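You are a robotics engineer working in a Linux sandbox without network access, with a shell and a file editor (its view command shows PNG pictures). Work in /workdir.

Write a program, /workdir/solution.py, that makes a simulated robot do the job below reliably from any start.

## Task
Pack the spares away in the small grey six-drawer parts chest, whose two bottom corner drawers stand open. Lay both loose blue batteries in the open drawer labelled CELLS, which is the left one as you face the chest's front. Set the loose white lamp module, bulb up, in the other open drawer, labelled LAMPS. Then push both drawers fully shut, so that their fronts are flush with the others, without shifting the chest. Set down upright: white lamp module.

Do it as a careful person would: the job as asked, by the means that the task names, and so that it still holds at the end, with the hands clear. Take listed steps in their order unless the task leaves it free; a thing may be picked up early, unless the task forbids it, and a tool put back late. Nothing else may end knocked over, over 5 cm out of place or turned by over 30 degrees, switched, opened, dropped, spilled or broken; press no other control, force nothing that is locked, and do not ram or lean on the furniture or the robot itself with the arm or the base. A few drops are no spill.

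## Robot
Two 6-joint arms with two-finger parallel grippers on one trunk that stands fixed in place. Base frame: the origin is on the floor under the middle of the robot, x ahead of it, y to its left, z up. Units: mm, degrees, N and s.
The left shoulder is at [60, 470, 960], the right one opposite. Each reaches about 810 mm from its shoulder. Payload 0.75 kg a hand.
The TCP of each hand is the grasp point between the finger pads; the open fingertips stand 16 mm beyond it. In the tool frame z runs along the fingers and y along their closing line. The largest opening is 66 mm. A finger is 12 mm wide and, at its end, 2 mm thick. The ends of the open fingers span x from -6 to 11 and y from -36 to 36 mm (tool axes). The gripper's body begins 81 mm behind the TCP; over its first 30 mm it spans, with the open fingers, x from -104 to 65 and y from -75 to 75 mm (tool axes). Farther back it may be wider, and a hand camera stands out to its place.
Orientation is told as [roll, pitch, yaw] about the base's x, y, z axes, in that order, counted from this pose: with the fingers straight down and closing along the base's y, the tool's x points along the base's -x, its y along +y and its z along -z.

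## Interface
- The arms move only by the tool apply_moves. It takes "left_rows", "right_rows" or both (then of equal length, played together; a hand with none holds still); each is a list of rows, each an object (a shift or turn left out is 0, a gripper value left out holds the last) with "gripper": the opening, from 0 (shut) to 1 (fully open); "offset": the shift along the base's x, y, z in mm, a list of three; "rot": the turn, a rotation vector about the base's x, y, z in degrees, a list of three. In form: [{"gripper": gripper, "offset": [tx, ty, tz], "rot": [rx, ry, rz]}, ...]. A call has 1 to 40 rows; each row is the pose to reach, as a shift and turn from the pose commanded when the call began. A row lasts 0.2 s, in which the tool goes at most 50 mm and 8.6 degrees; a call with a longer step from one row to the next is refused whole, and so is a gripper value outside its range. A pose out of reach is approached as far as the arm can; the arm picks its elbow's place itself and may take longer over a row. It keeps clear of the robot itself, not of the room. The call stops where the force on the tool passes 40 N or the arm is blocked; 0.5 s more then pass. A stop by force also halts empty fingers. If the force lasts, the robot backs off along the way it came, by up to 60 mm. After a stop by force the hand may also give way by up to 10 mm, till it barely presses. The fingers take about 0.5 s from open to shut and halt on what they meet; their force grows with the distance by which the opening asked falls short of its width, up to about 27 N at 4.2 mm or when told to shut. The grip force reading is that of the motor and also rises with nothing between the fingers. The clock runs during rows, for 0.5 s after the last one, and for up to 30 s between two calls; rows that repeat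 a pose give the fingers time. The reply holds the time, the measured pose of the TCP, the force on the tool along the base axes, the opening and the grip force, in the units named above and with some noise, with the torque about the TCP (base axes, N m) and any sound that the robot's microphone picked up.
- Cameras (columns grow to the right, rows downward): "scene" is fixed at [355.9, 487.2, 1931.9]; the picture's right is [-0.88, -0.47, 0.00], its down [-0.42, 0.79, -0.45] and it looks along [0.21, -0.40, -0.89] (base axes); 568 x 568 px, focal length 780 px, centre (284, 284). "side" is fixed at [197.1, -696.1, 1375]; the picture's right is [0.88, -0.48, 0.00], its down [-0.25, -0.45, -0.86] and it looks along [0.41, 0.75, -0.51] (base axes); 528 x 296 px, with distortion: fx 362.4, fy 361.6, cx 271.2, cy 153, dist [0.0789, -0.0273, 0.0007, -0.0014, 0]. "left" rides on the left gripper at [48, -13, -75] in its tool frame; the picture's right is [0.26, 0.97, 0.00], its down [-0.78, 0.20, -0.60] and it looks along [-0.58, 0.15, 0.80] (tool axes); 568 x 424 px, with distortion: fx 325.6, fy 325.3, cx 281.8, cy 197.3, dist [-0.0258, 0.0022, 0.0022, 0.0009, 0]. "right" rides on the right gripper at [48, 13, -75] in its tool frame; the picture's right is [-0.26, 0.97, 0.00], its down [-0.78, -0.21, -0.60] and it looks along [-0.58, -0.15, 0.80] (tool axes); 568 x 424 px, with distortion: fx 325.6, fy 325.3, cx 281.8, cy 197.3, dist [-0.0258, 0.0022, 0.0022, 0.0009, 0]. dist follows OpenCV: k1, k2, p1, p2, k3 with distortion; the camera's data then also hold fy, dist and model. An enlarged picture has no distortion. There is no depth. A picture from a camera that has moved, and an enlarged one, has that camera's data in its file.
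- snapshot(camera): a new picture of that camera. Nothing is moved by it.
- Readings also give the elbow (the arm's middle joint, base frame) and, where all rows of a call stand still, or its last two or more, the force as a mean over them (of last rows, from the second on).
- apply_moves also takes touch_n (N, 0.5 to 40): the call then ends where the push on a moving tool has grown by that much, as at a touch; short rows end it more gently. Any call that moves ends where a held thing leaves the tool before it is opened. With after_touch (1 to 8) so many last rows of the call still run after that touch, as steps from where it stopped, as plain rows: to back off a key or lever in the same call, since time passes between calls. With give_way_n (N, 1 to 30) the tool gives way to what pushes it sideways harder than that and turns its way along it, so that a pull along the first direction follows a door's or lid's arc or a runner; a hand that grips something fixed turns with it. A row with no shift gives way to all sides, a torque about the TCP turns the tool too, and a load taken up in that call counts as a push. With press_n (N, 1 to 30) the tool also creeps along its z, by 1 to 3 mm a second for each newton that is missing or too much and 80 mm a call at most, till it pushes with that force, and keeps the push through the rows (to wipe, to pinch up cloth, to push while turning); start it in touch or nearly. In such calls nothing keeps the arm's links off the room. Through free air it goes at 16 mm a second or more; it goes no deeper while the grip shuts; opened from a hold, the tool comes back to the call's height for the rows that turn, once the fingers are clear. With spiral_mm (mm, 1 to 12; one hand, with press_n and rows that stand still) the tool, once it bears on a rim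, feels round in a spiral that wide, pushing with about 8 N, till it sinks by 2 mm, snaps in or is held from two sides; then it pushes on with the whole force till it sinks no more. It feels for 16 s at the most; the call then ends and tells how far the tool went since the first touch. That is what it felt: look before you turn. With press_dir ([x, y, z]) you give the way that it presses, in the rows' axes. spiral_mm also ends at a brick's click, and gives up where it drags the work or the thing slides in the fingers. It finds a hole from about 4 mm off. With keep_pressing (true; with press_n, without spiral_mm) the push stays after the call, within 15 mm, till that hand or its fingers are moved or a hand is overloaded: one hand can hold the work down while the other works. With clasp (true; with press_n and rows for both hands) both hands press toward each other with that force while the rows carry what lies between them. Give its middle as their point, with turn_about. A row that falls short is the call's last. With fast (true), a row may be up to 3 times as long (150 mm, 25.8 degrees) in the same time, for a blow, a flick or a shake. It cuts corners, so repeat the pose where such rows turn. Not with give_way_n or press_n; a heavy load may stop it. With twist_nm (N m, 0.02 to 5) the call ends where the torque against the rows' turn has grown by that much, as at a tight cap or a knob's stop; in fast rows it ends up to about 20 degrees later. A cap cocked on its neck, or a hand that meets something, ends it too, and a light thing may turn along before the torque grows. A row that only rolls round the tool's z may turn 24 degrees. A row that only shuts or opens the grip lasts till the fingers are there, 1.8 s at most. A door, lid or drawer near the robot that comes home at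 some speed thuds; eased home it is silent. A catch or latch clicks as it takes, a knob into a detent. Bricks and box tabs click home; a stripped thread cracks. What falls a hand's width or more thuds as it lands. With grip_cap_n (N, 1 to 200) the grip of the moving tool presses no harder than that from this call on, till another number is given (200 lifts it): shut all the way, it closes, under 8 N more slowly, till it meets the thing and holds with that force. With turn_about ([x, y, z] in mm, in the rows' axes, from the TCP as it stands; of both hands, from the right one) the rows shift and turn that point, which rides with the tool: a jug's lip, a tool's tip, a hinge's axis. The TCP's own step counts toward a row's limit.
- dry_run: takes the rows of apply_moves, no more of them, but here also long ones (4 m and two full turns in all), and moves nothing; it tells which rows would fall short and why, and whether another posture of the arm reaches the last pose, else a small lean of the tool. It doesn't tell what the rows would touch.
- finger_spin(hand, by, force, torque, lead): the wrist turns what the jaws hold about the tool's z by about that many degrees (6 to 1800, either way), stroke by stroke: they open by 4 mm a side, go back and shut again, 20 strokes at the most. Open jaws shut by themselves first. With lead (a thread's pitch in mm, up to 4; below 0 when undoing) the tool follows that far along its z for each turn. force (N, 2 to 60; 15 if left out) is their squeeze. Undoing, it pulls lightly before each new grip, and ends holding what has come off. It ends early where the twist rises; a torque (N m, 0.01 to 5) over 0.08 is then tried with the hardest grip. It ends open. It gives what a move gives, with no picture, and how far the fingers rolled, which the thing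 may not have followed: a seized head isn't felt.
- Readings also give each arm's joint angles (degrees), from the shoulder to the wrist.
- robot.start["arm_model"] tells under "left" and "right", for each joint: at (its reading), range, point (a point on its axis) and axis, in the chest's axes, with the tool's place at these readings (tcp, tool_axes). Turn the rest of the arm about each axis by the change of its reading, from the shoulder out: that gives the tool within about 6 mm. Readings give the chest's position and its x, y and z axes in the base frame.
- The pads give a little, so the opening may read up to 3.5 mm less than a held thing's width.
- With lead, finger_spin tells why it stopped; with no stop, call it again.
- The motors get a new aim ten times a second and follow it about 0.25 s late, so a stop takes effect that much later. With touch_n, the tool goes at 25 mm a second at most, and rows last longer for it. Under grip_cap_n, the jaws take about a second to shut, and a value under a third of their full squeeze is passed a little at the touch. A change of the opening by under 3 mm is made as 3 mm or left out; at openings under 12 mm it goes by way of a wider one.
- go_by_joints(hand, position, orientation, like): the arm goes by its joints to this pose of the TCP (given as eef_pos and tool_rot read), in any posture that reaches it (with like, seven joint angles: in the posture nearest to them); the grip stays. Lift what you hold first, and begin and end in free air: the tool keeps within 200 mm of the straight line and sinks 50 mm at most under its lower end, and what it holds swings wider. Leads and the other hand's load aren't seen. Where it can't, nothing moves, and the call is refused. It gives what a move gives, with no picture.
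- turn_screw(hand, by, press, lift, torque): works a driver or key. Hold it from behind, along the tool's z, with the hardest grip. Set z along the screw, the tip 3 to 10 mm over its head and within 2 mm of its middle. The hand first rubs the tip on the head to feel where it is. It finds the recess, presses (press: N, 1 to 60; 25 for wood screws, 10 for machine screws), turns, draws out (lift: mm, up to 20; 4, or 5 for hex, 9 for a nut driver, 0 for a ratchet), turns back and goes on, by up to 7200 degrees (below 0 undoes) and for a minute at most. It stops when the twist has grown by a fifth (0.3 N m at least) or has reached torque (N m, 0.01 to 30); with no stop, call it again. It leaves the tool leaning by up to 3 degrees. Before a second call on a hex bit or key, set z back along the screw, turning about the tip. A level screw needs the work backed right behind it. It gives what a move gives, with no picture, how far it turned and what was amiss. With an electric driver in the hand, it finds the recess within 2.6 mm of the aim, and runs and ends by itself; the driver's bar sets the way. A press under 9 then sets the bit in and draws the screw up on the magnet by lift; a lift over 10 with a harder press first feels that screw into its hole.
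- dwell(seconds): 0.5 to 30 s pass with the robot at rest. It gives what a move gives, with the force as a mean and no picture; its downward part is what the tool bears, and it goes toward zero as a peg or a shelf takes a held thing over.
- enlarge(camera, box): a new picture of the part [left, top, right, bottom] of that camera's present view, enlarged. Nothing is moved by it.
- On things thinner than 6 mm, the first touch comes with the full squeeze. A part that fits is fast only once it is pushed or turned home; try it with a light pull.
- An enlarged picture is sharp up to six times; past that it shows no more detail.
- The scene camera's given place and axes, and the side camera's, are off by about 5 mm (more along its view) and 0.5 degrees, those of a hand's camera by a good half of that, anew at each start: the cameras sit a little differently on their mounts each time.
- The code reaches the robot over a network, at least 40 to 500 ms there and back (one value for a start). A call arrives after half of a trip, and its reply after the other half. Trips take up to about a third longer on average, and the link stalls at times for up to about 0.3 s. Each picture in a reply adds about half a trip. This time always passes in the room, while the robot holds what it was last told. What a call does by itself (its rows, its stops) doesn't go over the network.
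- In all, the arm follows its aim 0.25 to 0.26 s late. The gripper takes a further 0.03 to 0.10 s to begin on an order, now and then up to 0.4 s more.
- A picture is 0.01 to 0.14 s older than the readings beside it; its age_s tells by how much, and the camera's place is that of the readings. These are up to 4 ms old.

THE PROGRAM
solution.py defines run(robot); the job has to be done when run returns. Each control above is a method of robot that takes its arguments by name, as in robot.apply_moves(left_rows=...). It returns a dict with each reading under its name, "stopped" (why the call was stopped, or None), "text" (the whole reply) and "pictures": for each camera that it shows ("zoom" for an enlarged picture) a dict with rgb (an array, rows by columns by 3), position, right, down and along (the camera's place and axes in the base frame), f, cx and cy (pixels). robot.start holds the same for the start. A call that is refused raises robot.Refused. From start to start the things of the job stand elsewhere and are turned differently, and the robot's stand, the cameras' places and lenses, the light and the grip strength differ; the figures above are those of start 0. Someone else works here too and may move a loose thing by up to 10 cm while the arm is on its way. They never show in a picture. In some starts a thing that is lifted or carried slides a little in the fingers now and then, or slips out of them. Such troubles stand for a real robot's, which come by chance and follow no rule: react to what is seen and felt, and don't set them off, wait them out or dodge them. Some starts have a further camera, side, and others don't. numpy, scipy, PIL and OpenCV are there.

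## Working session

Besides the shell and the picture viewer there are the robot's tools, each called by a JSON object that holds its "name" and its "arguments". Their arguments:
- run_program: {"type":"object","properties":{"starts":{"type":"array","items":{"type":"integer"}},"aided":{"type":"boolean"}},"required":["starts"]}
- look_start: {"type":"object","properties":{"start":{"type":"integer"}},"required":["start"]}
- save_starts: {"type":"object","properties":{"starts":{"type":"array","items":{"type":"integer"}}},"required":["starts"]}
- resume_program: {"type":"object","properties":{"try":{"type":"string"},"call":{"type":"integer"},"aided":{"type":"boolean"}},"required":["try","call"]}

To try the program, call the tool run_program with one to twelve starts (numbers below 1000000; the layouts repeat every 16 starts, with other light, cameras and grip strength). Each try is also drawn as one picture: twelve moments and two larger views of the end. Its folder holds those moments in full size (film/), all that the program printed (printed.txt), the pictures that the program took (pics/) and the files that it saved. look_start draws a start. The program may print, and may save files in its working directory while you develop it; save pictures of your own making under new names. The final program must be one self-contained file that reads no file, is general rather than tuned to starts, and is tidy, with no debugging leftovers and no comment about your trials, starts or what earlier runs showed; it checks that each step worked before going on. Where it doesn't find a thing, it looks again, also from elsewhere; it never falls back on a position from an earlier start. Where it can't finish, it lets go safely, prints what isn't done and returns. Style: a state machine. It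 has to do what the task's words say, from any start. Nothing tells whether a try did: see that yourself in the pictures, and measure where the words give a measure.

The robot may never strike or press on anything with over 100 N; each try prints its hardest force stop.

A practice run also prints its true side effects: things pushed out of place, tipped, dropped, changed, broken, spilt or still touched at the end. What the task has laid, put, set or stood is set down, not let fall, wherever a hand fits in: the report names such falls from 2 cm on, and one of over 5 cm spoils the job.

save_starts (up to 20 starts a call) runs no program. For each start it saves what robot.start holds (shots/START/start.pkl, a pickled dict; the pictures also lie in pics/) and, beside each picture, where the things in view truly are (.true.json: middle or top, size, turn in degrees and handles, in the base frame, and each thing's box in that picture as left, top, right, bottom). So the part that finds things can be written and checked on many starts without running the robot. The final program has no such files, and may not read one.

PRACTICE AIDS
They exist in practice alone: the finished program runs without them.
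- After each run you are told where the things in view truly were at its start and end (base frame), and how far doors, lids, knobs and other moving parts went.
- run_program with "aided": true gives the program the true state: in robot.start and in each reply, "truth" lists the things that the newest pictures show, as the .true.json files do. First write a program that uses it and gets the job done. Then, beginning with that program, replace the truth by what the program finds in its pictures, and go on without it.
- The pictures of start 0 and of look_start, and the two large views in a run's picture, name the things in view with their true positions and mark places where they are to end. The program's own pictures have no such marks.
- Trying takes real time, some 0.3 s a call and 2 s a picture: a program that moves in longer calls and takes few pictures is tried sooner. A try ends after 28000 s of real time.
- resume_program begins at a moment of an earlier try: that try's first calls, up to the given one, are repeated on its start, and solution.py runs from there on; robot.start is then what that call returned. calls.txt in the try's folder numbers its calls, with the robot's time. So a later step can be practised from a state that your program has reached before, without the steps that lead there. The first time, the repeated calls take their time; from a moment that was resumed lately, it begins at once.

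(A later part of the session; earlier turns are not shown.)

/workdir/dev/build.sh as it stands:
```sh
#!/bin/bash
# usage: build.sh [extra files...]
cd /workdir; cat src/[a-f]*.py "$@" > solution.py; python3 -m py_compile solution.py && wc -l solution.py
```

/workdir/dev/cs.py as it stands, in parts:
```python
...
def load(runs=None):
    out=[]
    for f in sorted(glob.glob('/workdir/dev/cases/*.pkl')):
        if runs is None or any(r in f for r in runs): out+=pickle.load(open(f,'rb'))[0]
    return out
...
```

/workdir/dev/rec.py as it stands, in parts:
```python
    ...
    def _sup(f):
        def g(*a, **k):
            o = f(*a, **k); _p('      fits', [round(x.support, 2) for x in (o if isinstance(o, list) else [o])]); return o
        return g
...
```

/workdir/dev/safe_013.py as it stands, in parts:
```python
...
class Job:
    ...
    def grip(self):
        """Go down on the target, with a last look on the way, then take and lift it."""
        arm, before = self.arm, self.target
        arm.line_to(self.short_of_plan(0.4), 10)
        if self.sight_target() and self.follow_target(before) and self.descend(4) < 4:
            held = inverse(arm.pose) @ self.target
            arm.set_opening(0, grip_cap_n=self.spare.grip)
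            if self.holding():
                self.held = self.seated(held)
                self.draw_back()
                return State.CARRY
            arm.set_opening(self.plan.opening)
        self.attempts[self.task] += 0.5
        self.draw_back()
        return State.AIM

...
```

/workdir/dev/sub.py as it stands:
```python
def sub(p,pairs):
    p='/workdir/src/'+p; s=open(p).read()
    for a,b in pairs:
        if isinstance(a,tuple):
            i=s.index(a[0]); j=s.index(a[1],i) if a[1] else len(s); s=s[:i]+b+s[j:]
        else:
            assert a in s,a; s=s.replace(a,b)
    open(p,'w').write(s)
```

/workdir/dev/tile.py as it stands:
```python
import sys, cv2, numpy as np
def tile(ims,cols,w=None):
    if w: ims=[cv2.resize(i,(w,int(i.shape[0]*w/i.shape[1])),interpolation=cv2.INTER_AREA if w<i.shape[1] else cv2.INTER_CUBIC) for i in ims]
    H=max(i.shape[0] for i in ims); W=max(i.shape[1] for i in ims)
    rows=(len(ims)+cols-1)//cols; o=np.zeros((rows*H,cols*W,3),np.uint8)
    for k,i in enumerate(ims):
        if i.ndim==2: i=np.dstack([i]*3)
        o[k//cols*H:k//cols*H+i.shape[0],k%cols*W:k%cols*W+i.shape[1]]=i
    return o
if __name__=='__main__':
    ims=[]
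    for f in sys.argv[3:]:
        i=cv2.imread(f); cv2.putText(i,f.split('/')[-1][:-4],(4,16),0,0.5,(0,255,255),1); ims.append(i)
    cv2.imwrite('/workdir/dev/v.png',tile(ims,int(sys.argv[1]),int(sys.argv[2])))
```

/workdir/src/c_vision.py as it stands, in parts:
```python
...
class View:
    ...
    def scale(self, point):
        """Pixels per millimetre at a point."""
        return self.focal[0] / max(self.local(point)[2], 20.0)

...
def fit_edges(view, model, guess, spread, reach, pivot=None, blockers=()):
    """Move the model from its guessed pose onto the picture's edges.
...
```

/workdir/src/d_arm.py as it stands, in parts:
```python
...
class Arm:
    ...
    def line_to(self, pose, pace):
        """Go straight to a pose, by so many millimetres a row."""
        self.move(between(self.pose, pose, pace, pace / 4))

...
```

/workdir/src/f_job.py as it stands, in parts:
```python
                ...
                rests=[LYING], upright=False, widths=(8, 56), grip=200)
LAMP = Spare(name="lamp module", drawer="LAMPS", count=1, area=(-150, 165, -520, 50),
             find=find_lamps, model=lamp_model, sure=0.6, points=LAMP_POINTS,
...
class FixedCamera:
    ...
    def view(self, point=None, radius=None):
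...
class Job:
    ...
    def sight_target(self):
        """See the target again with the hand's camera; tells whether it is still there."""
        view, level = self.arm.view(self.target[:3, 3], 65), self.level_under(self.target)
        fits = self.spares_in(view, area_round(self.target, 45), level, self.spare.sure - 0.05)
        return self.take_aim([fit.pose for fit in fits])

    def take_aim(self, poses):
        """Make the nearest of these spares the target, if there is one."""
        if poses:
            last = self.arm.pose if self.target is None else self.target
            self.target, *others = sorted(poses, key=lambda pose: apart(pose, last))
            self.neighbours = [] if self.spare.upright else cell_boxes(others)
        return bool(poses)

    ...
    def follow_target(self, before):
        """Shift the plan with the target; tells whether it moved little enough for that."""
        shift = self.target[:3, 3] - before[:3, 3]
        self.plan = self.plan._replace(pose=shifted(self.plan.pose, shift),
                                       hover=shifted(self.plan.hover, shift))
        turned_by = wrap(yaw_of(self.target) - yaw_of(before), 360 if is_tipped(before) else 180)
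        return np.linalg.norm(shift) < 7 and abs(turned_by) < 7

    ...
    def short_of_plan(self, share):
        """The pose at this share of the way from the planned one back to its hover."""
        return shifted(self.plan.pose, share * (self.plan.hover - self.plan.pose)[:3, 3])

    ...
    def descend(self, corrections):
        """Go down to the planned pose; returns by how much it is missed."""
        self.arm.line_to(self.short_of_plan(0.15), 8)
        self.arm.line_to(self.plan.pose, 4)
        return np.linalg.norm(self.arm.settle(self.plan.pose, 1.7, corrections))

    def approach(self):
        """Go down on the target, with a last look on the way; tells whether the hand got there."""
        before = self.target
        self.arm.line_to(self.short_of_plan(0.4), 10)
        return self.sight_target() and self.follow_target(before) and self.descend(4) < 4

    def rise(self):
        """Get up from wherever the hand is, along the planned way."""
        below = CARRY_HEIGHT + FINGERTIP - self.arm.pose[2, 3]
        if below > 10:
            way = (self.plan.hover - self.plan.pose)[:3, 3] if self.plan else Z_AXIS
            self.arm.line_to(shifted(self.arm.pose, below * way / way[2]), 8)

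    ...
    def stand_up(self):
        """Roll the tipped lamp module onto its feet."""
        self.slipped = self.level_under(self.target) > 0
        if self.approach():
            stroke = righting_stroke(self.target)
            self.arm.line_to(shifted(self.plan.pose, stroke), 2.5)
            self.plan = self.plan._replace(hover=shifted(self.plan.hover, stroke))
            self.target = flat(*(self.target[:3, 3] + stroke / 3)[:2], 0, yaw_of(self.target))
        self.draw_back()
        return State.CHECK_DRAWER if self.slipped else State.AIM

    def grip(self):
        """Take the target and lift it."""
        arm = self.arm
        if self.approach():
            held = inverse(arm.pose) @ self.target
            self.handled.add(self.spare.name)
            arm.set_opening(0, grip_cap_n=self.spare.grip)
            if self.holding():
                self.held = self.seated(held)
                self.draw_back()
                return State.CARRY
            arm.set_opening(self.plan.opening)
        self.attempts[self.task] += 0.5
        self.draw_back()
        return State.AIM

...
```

```bash
cd /workdir; for r in 19 25; do grep -E "===|STAND_UP|sight|spot|width" runs/014_start$r/trace.txt | sed 's/est-true.*yaw//; s/lamp module//; s/  */ /g' | tr '\n' '|' | cut -c1-2300; echo; done; python3 dev/tile.py 3 500 runs/014_start25/pics/{055,057,059}_zoom.png $(ls runs/014_start19/pics/*_zoom.png | tail -9 | head -3); cat dev/replay.py
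```

```text
 spot scene []| spot right ['(-26 -243 0) 180 tilt 0']|=== TIP -80| sight True (-26.4 -243.5 0.2) 57 180 tilt 0| sight True (-26.1 -243.3 0.5) 58 -179 tilt 0| width 11.5| width 40.3| spot scene ['(-63 -308 12) 179 tilt 104']| sight True (-63.9 -306.8 11.5) 11 180 tilt 104|[46 104s] STAND_UP | sight True (-64.1 -306.5 12.0) 10 179 tilt 104| sight True (-64.9 -293.7 -0.1) 8 180 tilt 0|=== TIP 125| sight True (-65.3 -293.7 0.5) 8 180 tilt 0| sight True (-65.3 -293.6 1.0) 8 180 tilt 0| width 11.1| width 40.3| spot scene []| spot right ['(-46 -346 12) 0 tilt 104']| sight True (-44.9 -347.1 10.9) -145 0 tilt 104|[83 205s] STAND_UP | sight False (-44.9 -347.1 10.9) -145 0 tilt 104| sight True (-44.7 -347.1 11.1) -145 0 tilt 104|[88 216s] STAND_UP | sight False (-44.7 -347.1 11.1) -145 0 tilt 104| sight True (-44.9 -347.1 11.0) -145 0 tilt 104|[93 227s] STAND_UP | sight False (-44.9 -347.1 11.0) -145 0 tilt 104| sight True (-45.1 -347.2 11.2) -145 0 tilt 104|[98 238s] STAND_UP | sight False (-45.1 -347.2 11.2) -145 0 tilt 104| sight True (-45.0 -347.2 10.7) -145 0 tilt 104|[103 249s] STAND_UP | sight False (-45.0 -347.2 10.7) -145 0 tilt 104| sight True (-44.9 -347.1 11.2) -145 0 tilt 104|[108 260s] STAND_UP | sight False (-44.9 -347.1 11.2) -145 0 tilt 104| sight True (-45.0 -347.2 11.3) -145 0 tilt 104|[113 271s] STAND_UP | sight False (-45.0 -347.2 11.3) -145 0 tilt 104| sight True (-45.0 -347.3 11.1) -145 0 tilt 104|[118 282s] STAND_UP | sight False (-45.0 -347.3 11.1) -145 0 tilt 104| sight True (-44.9 -346.9 10.9) -145 0 tilt 104|[123 293s] STAND_UP | sight False (-44.9 -346.9 10.9) -145 0 tilt 104| sight True (-44.9 -347.2 11.0) -145 0 tilt 104|[128 304s] STAND_UP | sight False (-44.9 -347.2 11.0) -145 0 tilt 104| sight True (-44.8 -347.1 11.0) -145 0 tilt 104|[133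 316s] STAND_UP | sight False (-44.8 -347.1 11.0) -145 0 tilt 104| sight True (-44.8 -347.2 10.9) -145 0 tilt 104|[138 326s] STAND_UP | sight False (-44.8 -347.2 10.9) -145 0 tilt 104| sight True (-45.0 -347.2 11.0) -145 0 tilt 104|[143 337s] STAND_UP | sight False (-45.0 -347.2 11.0) -145 0 tilt 104| sight True (-44.8 -347.2 10.9) -145 0 tilt 104|[148 348s] STAND_UP | sight False (-44.8 -347.2 10.9) -145 0 tilt 104| sight True (-44.9 -347.1 11.1) -145 0 tilt 104|[153 359s] STAND_UP | sight False (-44

 spot scene []| spot right ['(-82 -271 0) 180 tilt 0']|=== TIP 100| sight True (-82.0 -271.8 0.6) 7 180 tilt 0| sight True (-82.0 -270.2 0.3) 7 180 tilt 0| width 11.2| width 40.1| spot scene []| spot right []| spot right []| spot right ['(-54 -350 12) -0 tilt 104']| sight True (-54.8 -352.0 10.2) -170 -0 tilt 104|[55 146s] STAND_UP | sight False (-54.8 -352.0 10.2) -170 -0 tilt 104| sight False (-54.8 -352.0 10.2) -170 -0 tilt 104| spot right []| spot right ['(-54 -350 12) -0 tilt 104']| sight True (-54.8 -351.9 10.3) -171 -1 tilt 104|[69 190s] STAND_UP | sight False (-54.8 -351.9 10.3) -171 -1 tilt 104| sight True (-54.6 -352.2 10.2) -170 -0 tilt 104|[74 202s] STAND_UP | sight False (-54.6 -352.2 10.2) -170 -0 tilt 104| sight True (-54.7 -352.2 10.0) -170 -0 tilt 104|[79 215s] STAND_UP | sight False (-54.7 -352.2 10.0) -170 -0 tilt 104| sight True (-54.8 -352.4 10.3) -170 -0 tilt 104|[84 227s] STAND_UP | sight False (-54.8 -352.4 10.3) -170 -0 tilt 104| sight True (-54.7 -352.0 10.2) -170 -0 tilt 104|[89 239s] STAND_UP | sight False (-54.7 -352.0 10.2) -170 -0 tilt 104| sight True (-54.9 -352.2 10.5) -170 -0 tilt 104|[94 251s] STAND_UP | sight False (-54.9 -352.2 10.5) -170 -0 tilt 104| sight True (-54.8 -352.0 10.1) -170 -0 tilt 104|[99 264s] STAND_UP | sight False (-54.8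 -352.0 10.1) -170 -0 tilt 104| sight True (-54.5 -352.3 10.4) -170 -0 tilt 104|[104 275s] STAND_UP | sight False (-54.5 -352.3 10.4) -170 -0 tilt 104| sight True (-54.7 -352.0 10.0) -170 -0 tilt 104|[109 288s] STAND_UP | sight False (-54.7 -352.0 10.0) -170 -0 tilt 104| sight True (-54.6 -352.0 10.0) -170 -0 tilt 104|[114 300s] STAND_UP | sight False (-54.6 -352.0 10.0) -170 -0 tilt 104| sight True (-54.8 -352.0 10.2) -170 -0 tilt 104|[119 312s] STAND_UP | sight False (-54.8 -352.0 10.2) -170 -0 tilt 104| sight True (-55.0 -352.1 9.9) -170 -0 tilt 104|[124 324s] STAND_UP | sight False (-55.0 -352.1 9.9) -170 -0 tilt 104| sight True (-54.7 -352.3 9.7) -170 -0 tilt 104|[129 336s] STAND_UP | sight False (-54.7 -352.3 9.7) -170 -0 tilt 104| sight True (-54.8 -352.2 10.5) -170 -0 tilt 104|[134 348s] STAND_UP | sight False (-54.8 -352.2 10.5) -170 -0 tilt 104| sight True (-54.9 -352.1 10.1) -170 -0 tilt 104|[139 361s] STAND_UP | sight False (-54.9 -352.1 10.1) -170 -0 tilt 104|=== TIP -100| sight

"""replay.py run... : re-run a run's own solution.py on its logged replies and dump the vision problems to dev/cases/run.pkl"""
import sys, pickle, os, numpy as np
from multiprocessing import Pool
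def replay(run):
    src=open(f'/workdir/runs/{run}/solution.py').read().split('# ==== dev recorder')[0]
    G={}; exec(compile(src,run,'exec'),G)
    log=pickle.load(open(f'/workdir/runs/{run}/log.pkl','rb'))
    class Refused(Exception): pass
    class R:
        def __init__(s): s.start=log[0][3]; s.i=0; s.Refused=Refused; s.truth=None
        def __getattr__(s,n):
            def g(**k):
                s.i+=1; assert log[s.i][0]==n,(s.i,n,log[s.i][0]); s.truth=log[s.i][3].get('truth',s.truth); return log[s.i][3]
            return g
    r=R(); cases=[]; lags=[]
    d=[t for t in r.start.get('truth',[]) if t['name'] in('cells drawer','lamps drawer')]
    O=np.array([d[0]['centre'][0]+40,d[0]['centre'][1]-(108 if d[0]['name'][0]=='c' else -108),800.]) if d else None
    def wrap(f,kind):
        def g(view,*a):
            o=f(view,*a); rep=log[r.i][3]; pic=list(rep['pictures'].values())[0]
            cases.append(dict(kind=kind,run=run,call=r.i,tag=log[r.i][1],camera=log[r.i][2]['camera'],zoom='box' in log[r.i][2],picture=pic,pose=view.pose.copy(),usable=view.usable.copy(),args=a,
                 arm=job.arm.pose,width=job.arm.width,O=O,truth=r.truth,out=[tuple(x) for x in (o if isinstance(o,list) else [o])]))
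            return o
        return g
    for S in('BATTERY','LAMP'):
        G[S]=G[S]._replace(find=wrap(G[S].find,S))
    fh=G['find_held']; G['find_held']=lambda v,m,g,w: wrap(lambda v,g,w: fh(v,m,g,w),'held '+('LAMP' if m is G['lamp_model'] else 'BATTERY'))(v,g,w)
    mv=G['Arm'].move
    def move(self,poses,*a,**k):
        o=mv(self,poses,*a,**k); lags.append((self.name,log[r.i][1],r.i,0,G['difference'](poses[-1],self.pose))); return o
    G['Arm'].move=move
    job=G['Job'](r)
    try: job.run()
    except Exception as e: print(run,'EXC',repr(e))
    os.makedirs('/workdir/dev/cases',exist_ok=True)
    pickle.dump((cases,lags),open(f'/workdir/dev/cases/{run}.pkl','wb')); print(run,len(cases),r.i,len(log)-1)
if __name__=='__main__':
    with Pool(2) as p: p.map(replay,sys.argv[1:])[ WARN:0@0.015] global loadsave.cpp:275 findDecoder imread_('runs/014_start25/pics/057_zoom.png'): can't open/read file: check file path/integrity
[ WARN:0@0.015] global loadsave.cpp:275 findDecoder imread_('runs/014_start25/pics/059_zoom.png'): can't open/read file: check file path/integrity
Traceback (most recent call last):
  File "/workdir/dev/tile.py", line 14, in <module>
    cv2.imwrite('/workdir/dev/v.png',tile(ims,int(sys.argv[1]),int(sys.argv[2])))
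                                     ~~~~^^^^^^^^^^^^^^^^^^^^^^^^^^^^^^^^^^^^^^^
  File "/workdir/dev/tile.py", line 3, in tile
    if w: ims=[cv2.resize(i,(w,int(i.shape[0]*w/i.shape[1])),interpolation=cv2.INTER_AREA if w<i.shape[1] else cv2.INTER_CUBIC) for i in ims]
                                   ^^^^^^^
AttributeError: 'NoneType' object has no attribute 'shape'
```

View /workdir/dev/v.png

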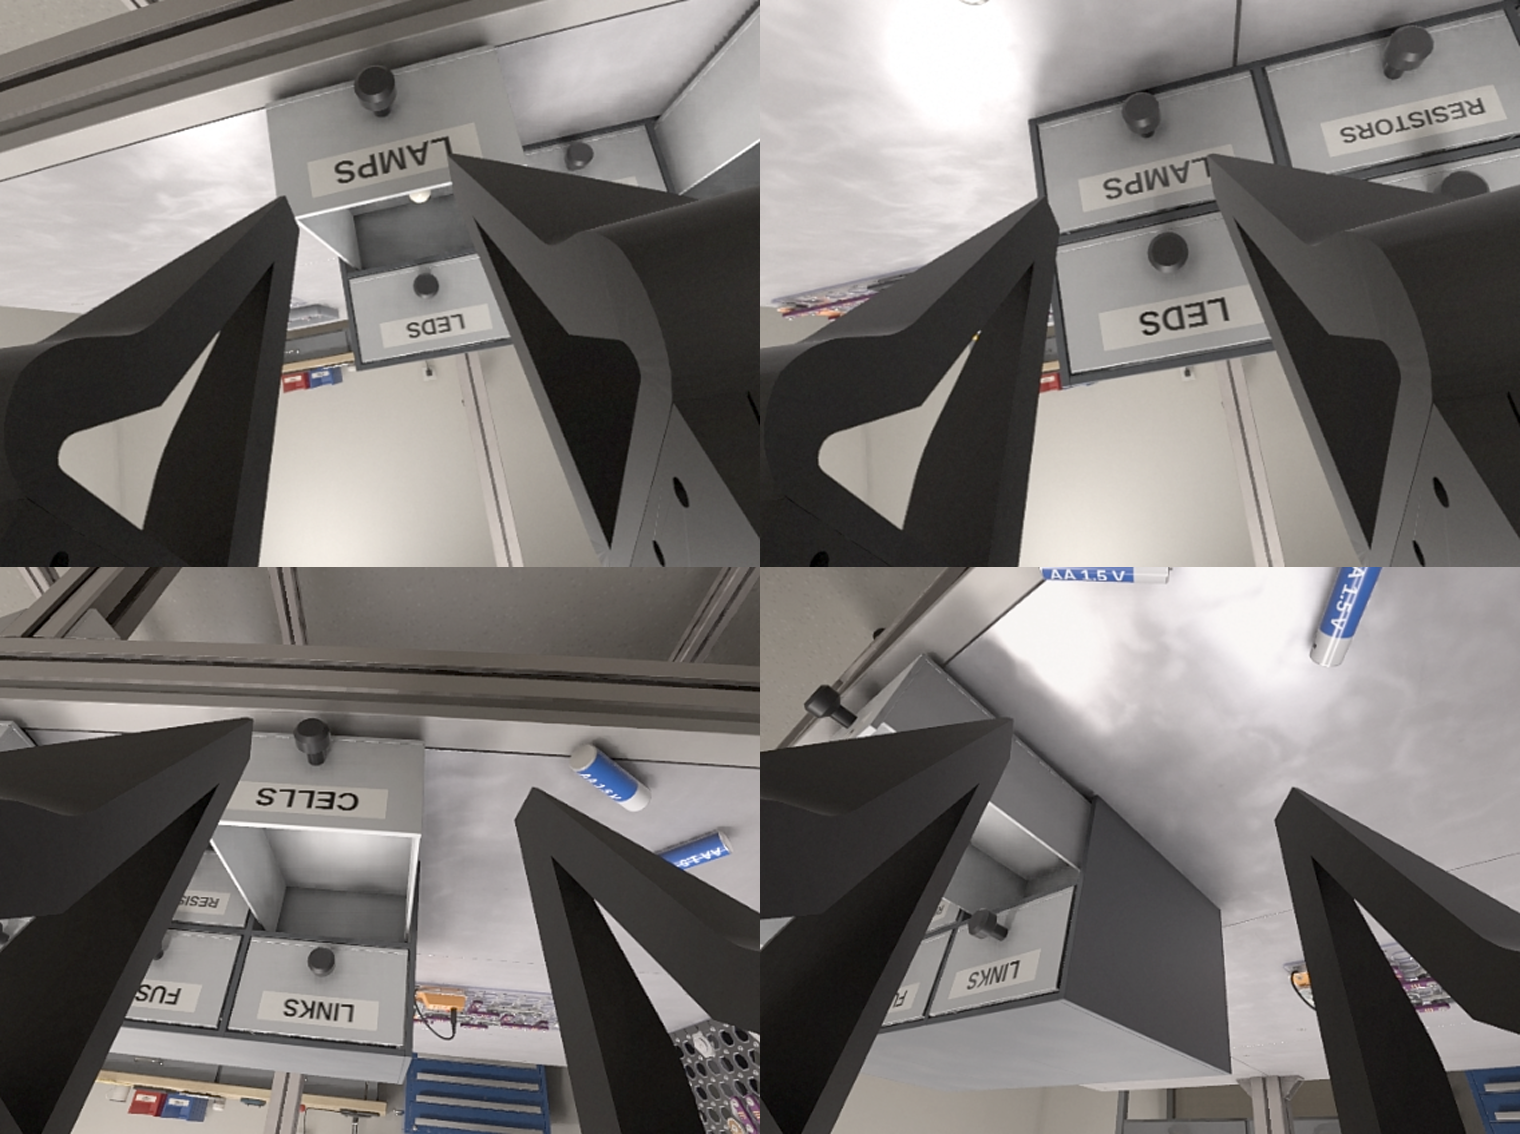

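```bash
cd /workdir; python3 dev/tile.py 4 330 runs/014_start25/pics/{055,056}_zoom.png runs/014_start19/pics/{083,084}_zoom.png; grep -A3 -E "^\[(55|83) " runs/014_start25/trace.txt runs/014_start19/trace.txt | grep fits
```

```text
runs/014_start25/trace.txt-      fits [np.float64(0.2), np.float64(0.17), np.float64(0.35), np.float64(0.31)]
runs/014_start25/trace.txt-      fits [np.float64(0.16), np.float64(0.21), np.float64(0.4), np.float64(0.37)]
runs/014_start19/trace.txt-      fits [np.float64(0.31), np.float64(0.23), np.float64(0.12), np.float64(0.2)]
runs/014_start19/trace.txt-      fits [np.float64(0.26), np.float64(0.36), np.float64(0.21), np.float64(0.39)][ WARN:0@0.029] global loadsave.cpp:275 findDecoder imread_('runs/014_start19/pics/083_zoom.png'): can't open/read file: check file path/integrity
[ WARN:0@0.029] global loadsave.cpp:275 findDecoder imread_('runs/014_start19/pics/084_zoom.png'): can't open/read file: check file path/integrity
Traceback (most recent call last):
  File "/workdir/dev/tile.py", line 14, in <module>
    cv2.imwrite('/workdir/dev/v.png',tile(ims,int(sys.argv[1]),int(sys.argv[2])))
                                     ~~~~^^^^^^^^^^^^^^^^^^^^^^^^^^^^^^^^^^^^^^^
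  File "/workdir/dev/tile.py", line 3, in tile
    if w: ims=[cv2.resize(i,(w,int(i.shape[0]*w/i.shape[1])),interpolation=cv2.INTER_AREA if w<i.shape[1] else cv2.INTER_CUBIC) for i in ims]
                                   ^^^^^^^
AttributeError: 'NoneType' object has no attribute 'shape'
```

View /workdir/dev/v.png

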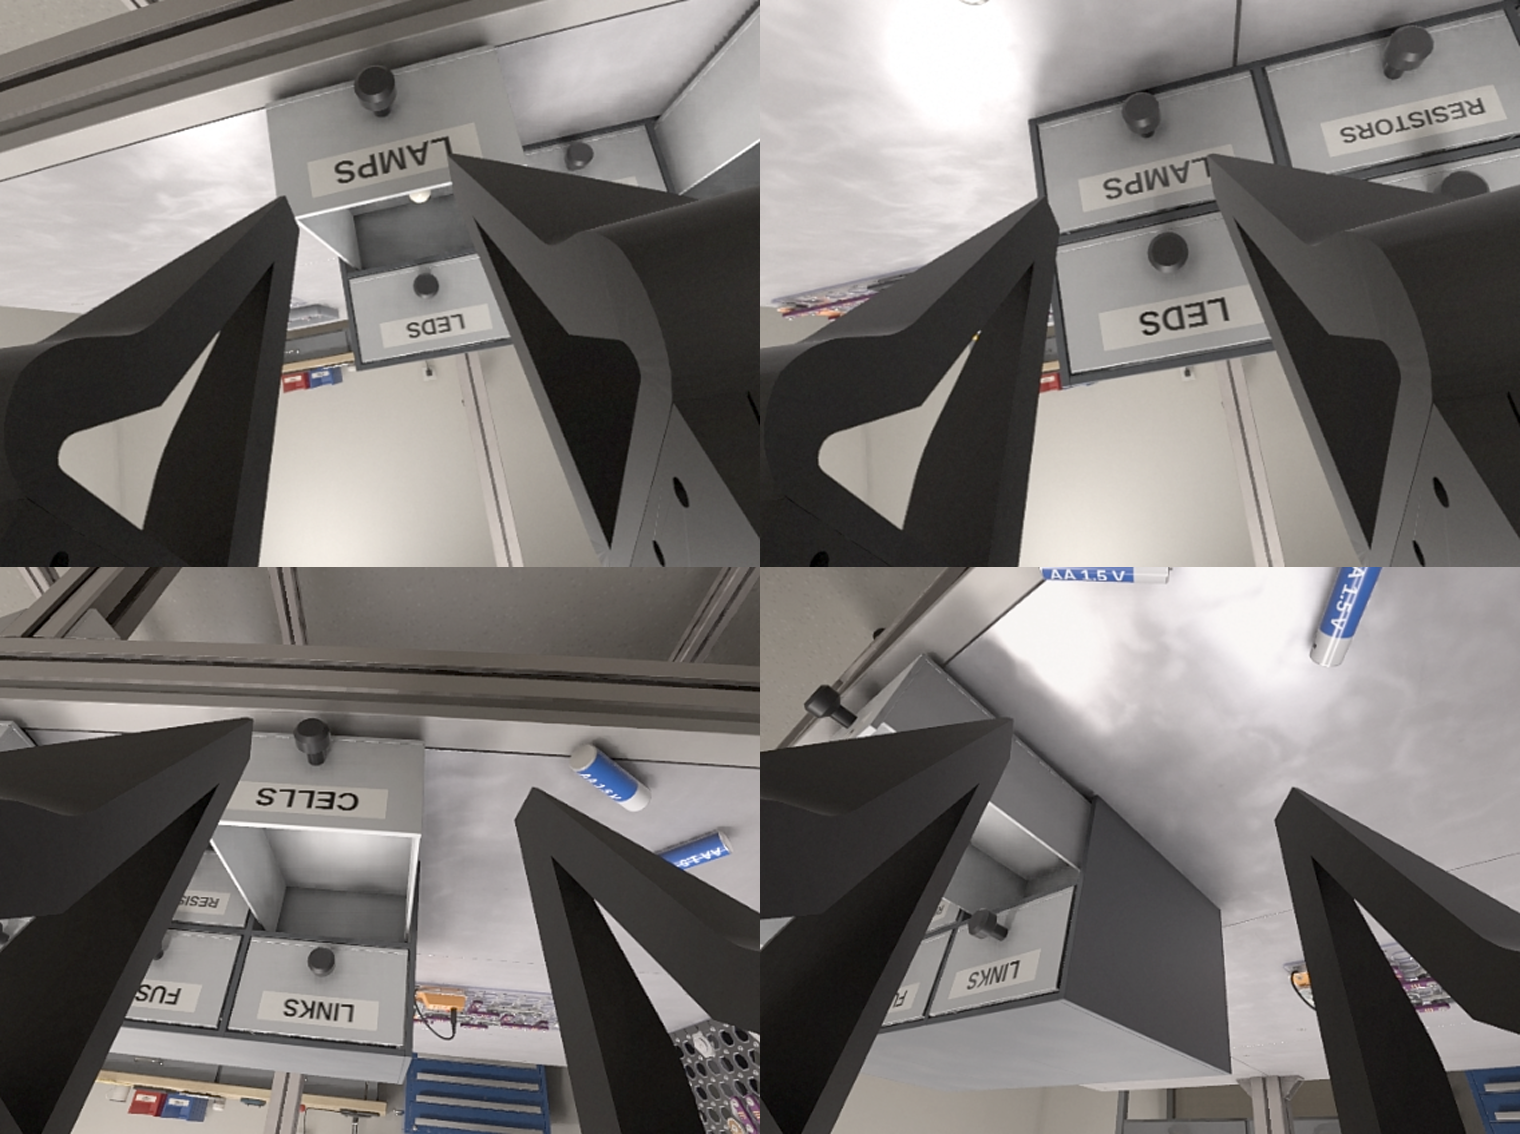

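```bash
cd /workdir/dev; rm v.png; cat > v_log.py <<'E'
import sys,pickle,cv2; from show import big; from tile import tile
ims=[]
for a in sys.argv[2:]:
    r,c=a.split(':'); L=pickle.load(open(f'/workdir/runs/{r}/log.pkl','rb'))
    for k in map(int,c.split(',')):
        while not L[k][3].get('pictures'): k+=1
        ims.append(big(list(L[k][3]['pictures'].values())[0]['rgb'],1,0.85))
cv2.imwrite('/workdir/dev/v.png',tile(ims,min(4,len(ims)),int(sys.argv[1]))); print('ok')
E
python3 v_log.py 330 014_start25:55,56 014_start19:83,84
```

```text
ok
```

View /workdir/dev/v.png

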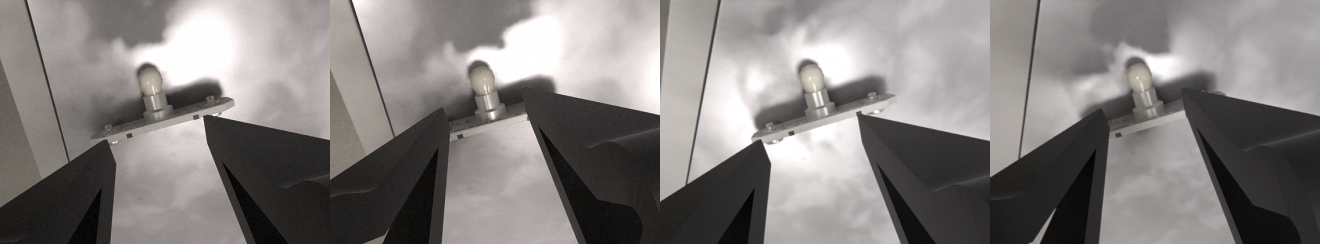

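```bash
cd /workdir/dev; grep -c "sight False" ../runs/0{09,10,11}*/trace.txt | grep -v ":0"; python3 - <<'E'
from sub import sub
sub('f_job.py',[
(("    def approach(self):","    def rise(self):"),""),
("        if self.approach():\n            stroke","        if self.descend(4) < 4:\n            stroke"),
('''        """Take the target and lift it."""
        arm = self.arm
        if self.approach():
''','''        """Go down on the target, with a last look on the way, then take and lift it."""
        arm, before = self.arm, self.target
        arm.line_to(self.short_of_plan(0.4), 10)
        if self.sight_target() and self.follow_target(before) and self.descend(4) < 4:
'''),
('''self.spare.sure - 0.05)
        return self.take_aim([fit.pose for fit in fits])
''','''self.spare.sure - 0.05)
        if not fits:
            fit = fit_edges(view, self.spare.model, self.target, (3, 3, 2, 1, 1, 3),
                            2 * view.scale(self.target[:3, 3]), blockers=self.boxes)
            fits = [fit] if min(fit.support, fit.weakest + 0.15) > 0.6 and fit.count > 50 else []
        return self.take_aim([fit.pose for fit in fits])
'''),
])
E
sed -i "s/\[round(x.support, 2) for/[round(float(x.support), 2) for/" rec.py
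cd ..; dev/build.sh dev/rec.py dev/exp5.py
```

```text
../runs/009_start1/trace.txt:2
../runs/011_start15/trace.txt:2
1913 solution.py
```

{"name": "run_program", "arguments": {"starts": [19,25], "aided": true}}

```text
start 19: the program ran to its end; ended at 408 s after 163 calls; force stops 0; side effects: none; picture: runs/015_start19/film.png
truly, at the start (base frame, mm): battery middle [500.0, 387.0, 807.0], turned 164.0 degrees; inside of the cells drawer top [550.0, 158.0, 808.0], turned -90.0 degrees; battery middle [711.0, 298.0, 807.0], turned -18.0 degrees; lamp module middle [579.0, -193.0, 816.0], turned -123.0 degrees; inside of the lamps drawer top [550.0, -58.0, 808.0], turned -90.0 degrees; cells drawer middle [565.0, 158.0, 821.0], slid to 120.0 (shut 0.0, open 125.0); lamps drawer middle [565.0, -58.0, 821.0], slid to 120.0 (shut 0.0, open 125.0); links drawer middle [685.0, 158.0, 883.0], slid to 0.0 (shut 0.0, open 125.0); fuses drawer middle [685.0, 50.0, 883.0], slid to 0.0 (shut 0.0, open 125.0); leds drawer middle [685.0, -58.0, 883.0], slid to 0.0 (shut 0.0, open 125.0); parts chest middle [690.0, 50.0, 864.0], turned -90.0 degrees; resistors drawer middle [685.0, 50.0, 821.0], slid to 0.0 (shut 0.0, open 125.0)
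truly, at the end (base frame, mm): battery middle [500.0, 387.0, 807.0], turned 164.0 degrees; battery middle [711.0, 298.0, 807.0], turned -18.0 degrees; lamp module middle [674.0, -46.0, 824.0], turned -177.0 degrees; cells drawer middle [685.0, 158.0, 821.0], slid to -0.0 (shut 0.0, open 125.0); lamps drawer middle [685.0, -58.0, 821.0], slid to 0.0 (shut 0.0, open 125.0)
truly, parts that move: cells drawer slides from 0 (shut) to 125 (open) mm: 120 at the start, -0 to 120 on the way, -0 at the end; lamps drawer slides from 0 (shut) to 125 (open) mm: 120 at the start, -0 to 120 on the way, 0 at the end; links drawer slides from 0 (shut) to 125 (open) mm: 0 at the start, 0 to 0 on the way, 0 at the end; fuses drawer slides from 0 (shut) to 125 (open) mm: 0 at the start, 0 to 0 on the way, 0 at the end; leds drawer slides from 0 (shut) to 125 (open) mm: 0 at the start, 0 to 0 on the way, 0 at the end; resistors drawer slides from 0 (shut) to 125 (open) mm: 0 at the start, 0 to 0 on the way, 0 at the end
The spares are packed and both drawers shut.

start 25: the program ran to its end; ended at 320 s after 112 calls; force stops 1, the hardest at 40 N; side effects: spare lamp tipped; spare lamp is still touched; picture: runs/015_start25/film.png
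truly, at the start (base frame, mm): battery middle [618.0, 274.0, 807.0], turned -37.0 degrees; inside of the cells drawer top [600.0, 58.0, 808.0], turned -90.0 degrees; battery middle [552.0, 204.0, 807.0], turned 54.0 degrees; lamp module middle [574.0, -321.0, 816.0], turned -173.0 degrees; inside of the lamps drawer top [600.0, -158.0, 808.0], turned -90.0 degrees; cells drawer middle [615.0, 58.0, 821.0], slid to 120.0 (shut 0.0, open 125.0); lamps drawer middle [615.0, -158.0, 821.0], slid to 120.0 (shut 0.0, open 125.0); leds drawer middle [735.0, -158.0, 883.0], slid to 0.0 (shut 0.0, open 125.0)
truly, at the end (base frame, mm): battery middle [618.0, 274.0, 807.0], turned -37.0 degrees; inside of the cells drawer top [600.0, 58.0, 808.0], turned -90.0 degrees; battery middle [552.0, 204.0, 807.0], turned 54.0 degrees; lamp module middle [587.0, -390.0, 865.0], turned 160.0 degrees; inside of the lamps drawer top [600.0, -158.0, 808.0], turned -90.0 degrees; cells drawer middle [615.0, 58.0, 821.0], slid to 120.0 (shut 0.0, open 125.0); lamps drawer middle [615.0, -158.0, 821.0], slid to 120.0 (shut 0.0, open 125.0); leds drawer middle [735.0, -158.0, 883.0], slid to 0.0 (shut 0.0, open 125.0); battery middle [882.0, -417.0, 819.0], turned 0.0 degrees; five-stud link middle [854.0, -513.0, 817.0], turned 0.0 degrees; battery middle [882.0, -436.0, 819.0], turned 180.0 degrees; battery holder middle [882.0, -437.0, 815.0], turned 0.0 degrees; fuses drawer middle [735.0, -50.0, 883.0], slid to 0.0 (shut 0.0, open 125.0); resistors drawer middle [735.0, -50.0, 821.0], slid to 0.0 (shut 0.0, open 125.0); parts chest middle [740.0, -50.0, 864.0], turned -90.0 degrees; practice board middle [980.0, -485.0, 804.0], turned 0.0 degrees
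truly, parts that move: cells drawer slides from 0 (shut) to 125 (open) mm: 120 at the start, 120 to 120 on the way, 120 at the end; lamps drawer slides from 0 (shut) to 125 (open) mm: 120 at the start, 120 to 120 on the way, 120 at the end; leds drawer slides from 0 (shut) to 125 (open) mm: 0 at the start, 0 to 0 on the way, 0 at the end; fuses drawer slides from 0 (shut) to 125 (open) mm: 0 at the start, 0 to 0 on the way, 0 at the end; resistors drawer slides from 0 (shut) to 125 (open) mm: 0 at the start, 0 to 0 on the way, 0 at the end; links drawer slides from 0 (shut) to 125 (open) mm: 0 at the start, 0 to 0 on the way, 0 at the end
Traceback (most recent call last):
  File "solution.py", line 1877, in run
    try: _run(r)
         ~~~~^^^
  File "solution.py", line 1909, in _run
    _p('=== TIP', yaw); tip_over(job, yaw); job.attempts.clear(); job.search = None; state = State.FIND
                        ~~~~~~~~^^^^^^^^^^
  File "solution.py", line 1900, in tip_over
    job.travel(job.plan.hover); job.descend(1); arm.set_opening(40); job.held = None; job.draw_back()
                                ~~~~~~~~~~~^^^
  File "solution.py", line 1832, in g
    o = f(self, *a, **k); after(self, o, *a); return o
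  File "solution.py", line 1527, in descend
    self.arm.line_to(self.short_of_plan(0.15), 8)
    ~~~~~~~~~~~~~~~~^^^^^^^^^^^^^^^^^^^^^^^^^^^^^
  File "solution.py", line 911, in line_to
    self.move(between(self.pose, pose, pace, pace / 4))
    ~~~~~~~~~^^^^^^^^^^^^^^^^^^^^^^^^^^^^^^^^^^^^^^^^^^
  File "solution.py", line 907, in move
    self.drive(commands)
    ~~~~~~~~~~^^^^^^^^^^
  File "solution.py", line 884, in drive
    raise Blocked(reply["stopped"])
<run_path>.Blocked: stopped in row 6 (right hand): the force on the tool passed its limit at 40 N (the readings are from after the stop); the commanded pose is now the measured one
```

```bash
cd /workdir; ls; ls dev src runs; wc -l src/*
```

```text
__pycache__
dev
pics
runs
shots
solution.py
src
start0
dev:
an1.py
an2.py
an3.py
base.py
build.sh
cases
cs.py
dim1.py
dim2.py
dim3.py
dim4.py
dim5.py
drw.py
exp1.py
exp2.py
exp3.py
exp4.py
exp5.py
h.txt
kin.py
lagfit.py
lags.pkl
lay.py
lib.py
m_left.png
m_right.png
m_scene0.png
m_scene1.png
m_side.png
mont.py
plot.py
rec.py
replay.py
safe_013.py
show.py
sub.py
t.txt
t1.py
t2.py
t3.py
t_cell.py
t_held.py
t_lamp.py
t_plan.py
t_plan2.py
t_scene.py
t_tip.py
tile.py
tr.py
v.png
v2.png
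v_cell.py
v_log.py
v_tip.py
vis0.py

runs:
002_start10
003_start11
004_start11
005_start2
006_start0
006_start3
007_start3
008_start0
008_start7
009_start1
010_start0
010_start10
010_start13
010_start2
010_start4
010_start9
011_start15
011_start16
011_start26
011_start30
011_start5
011_start6
011_start8
011_start9
012_start17
012_start19
012_start25
013_start12
013_start14
013_start18
013_start42
014_start19
014_start25
015_start19
015_start25

src:
a_geometry.py
b_models.py
c_vision.py
d_arm.py
e_plan.py
f_job.py
  224 src/a_geometry.py
  162 src/b_models.py
  395 src/c_vision.py
  227 src/d_arm.py
  268 src/e_plan.py
  536 src/f_job.py
 1812 total
```

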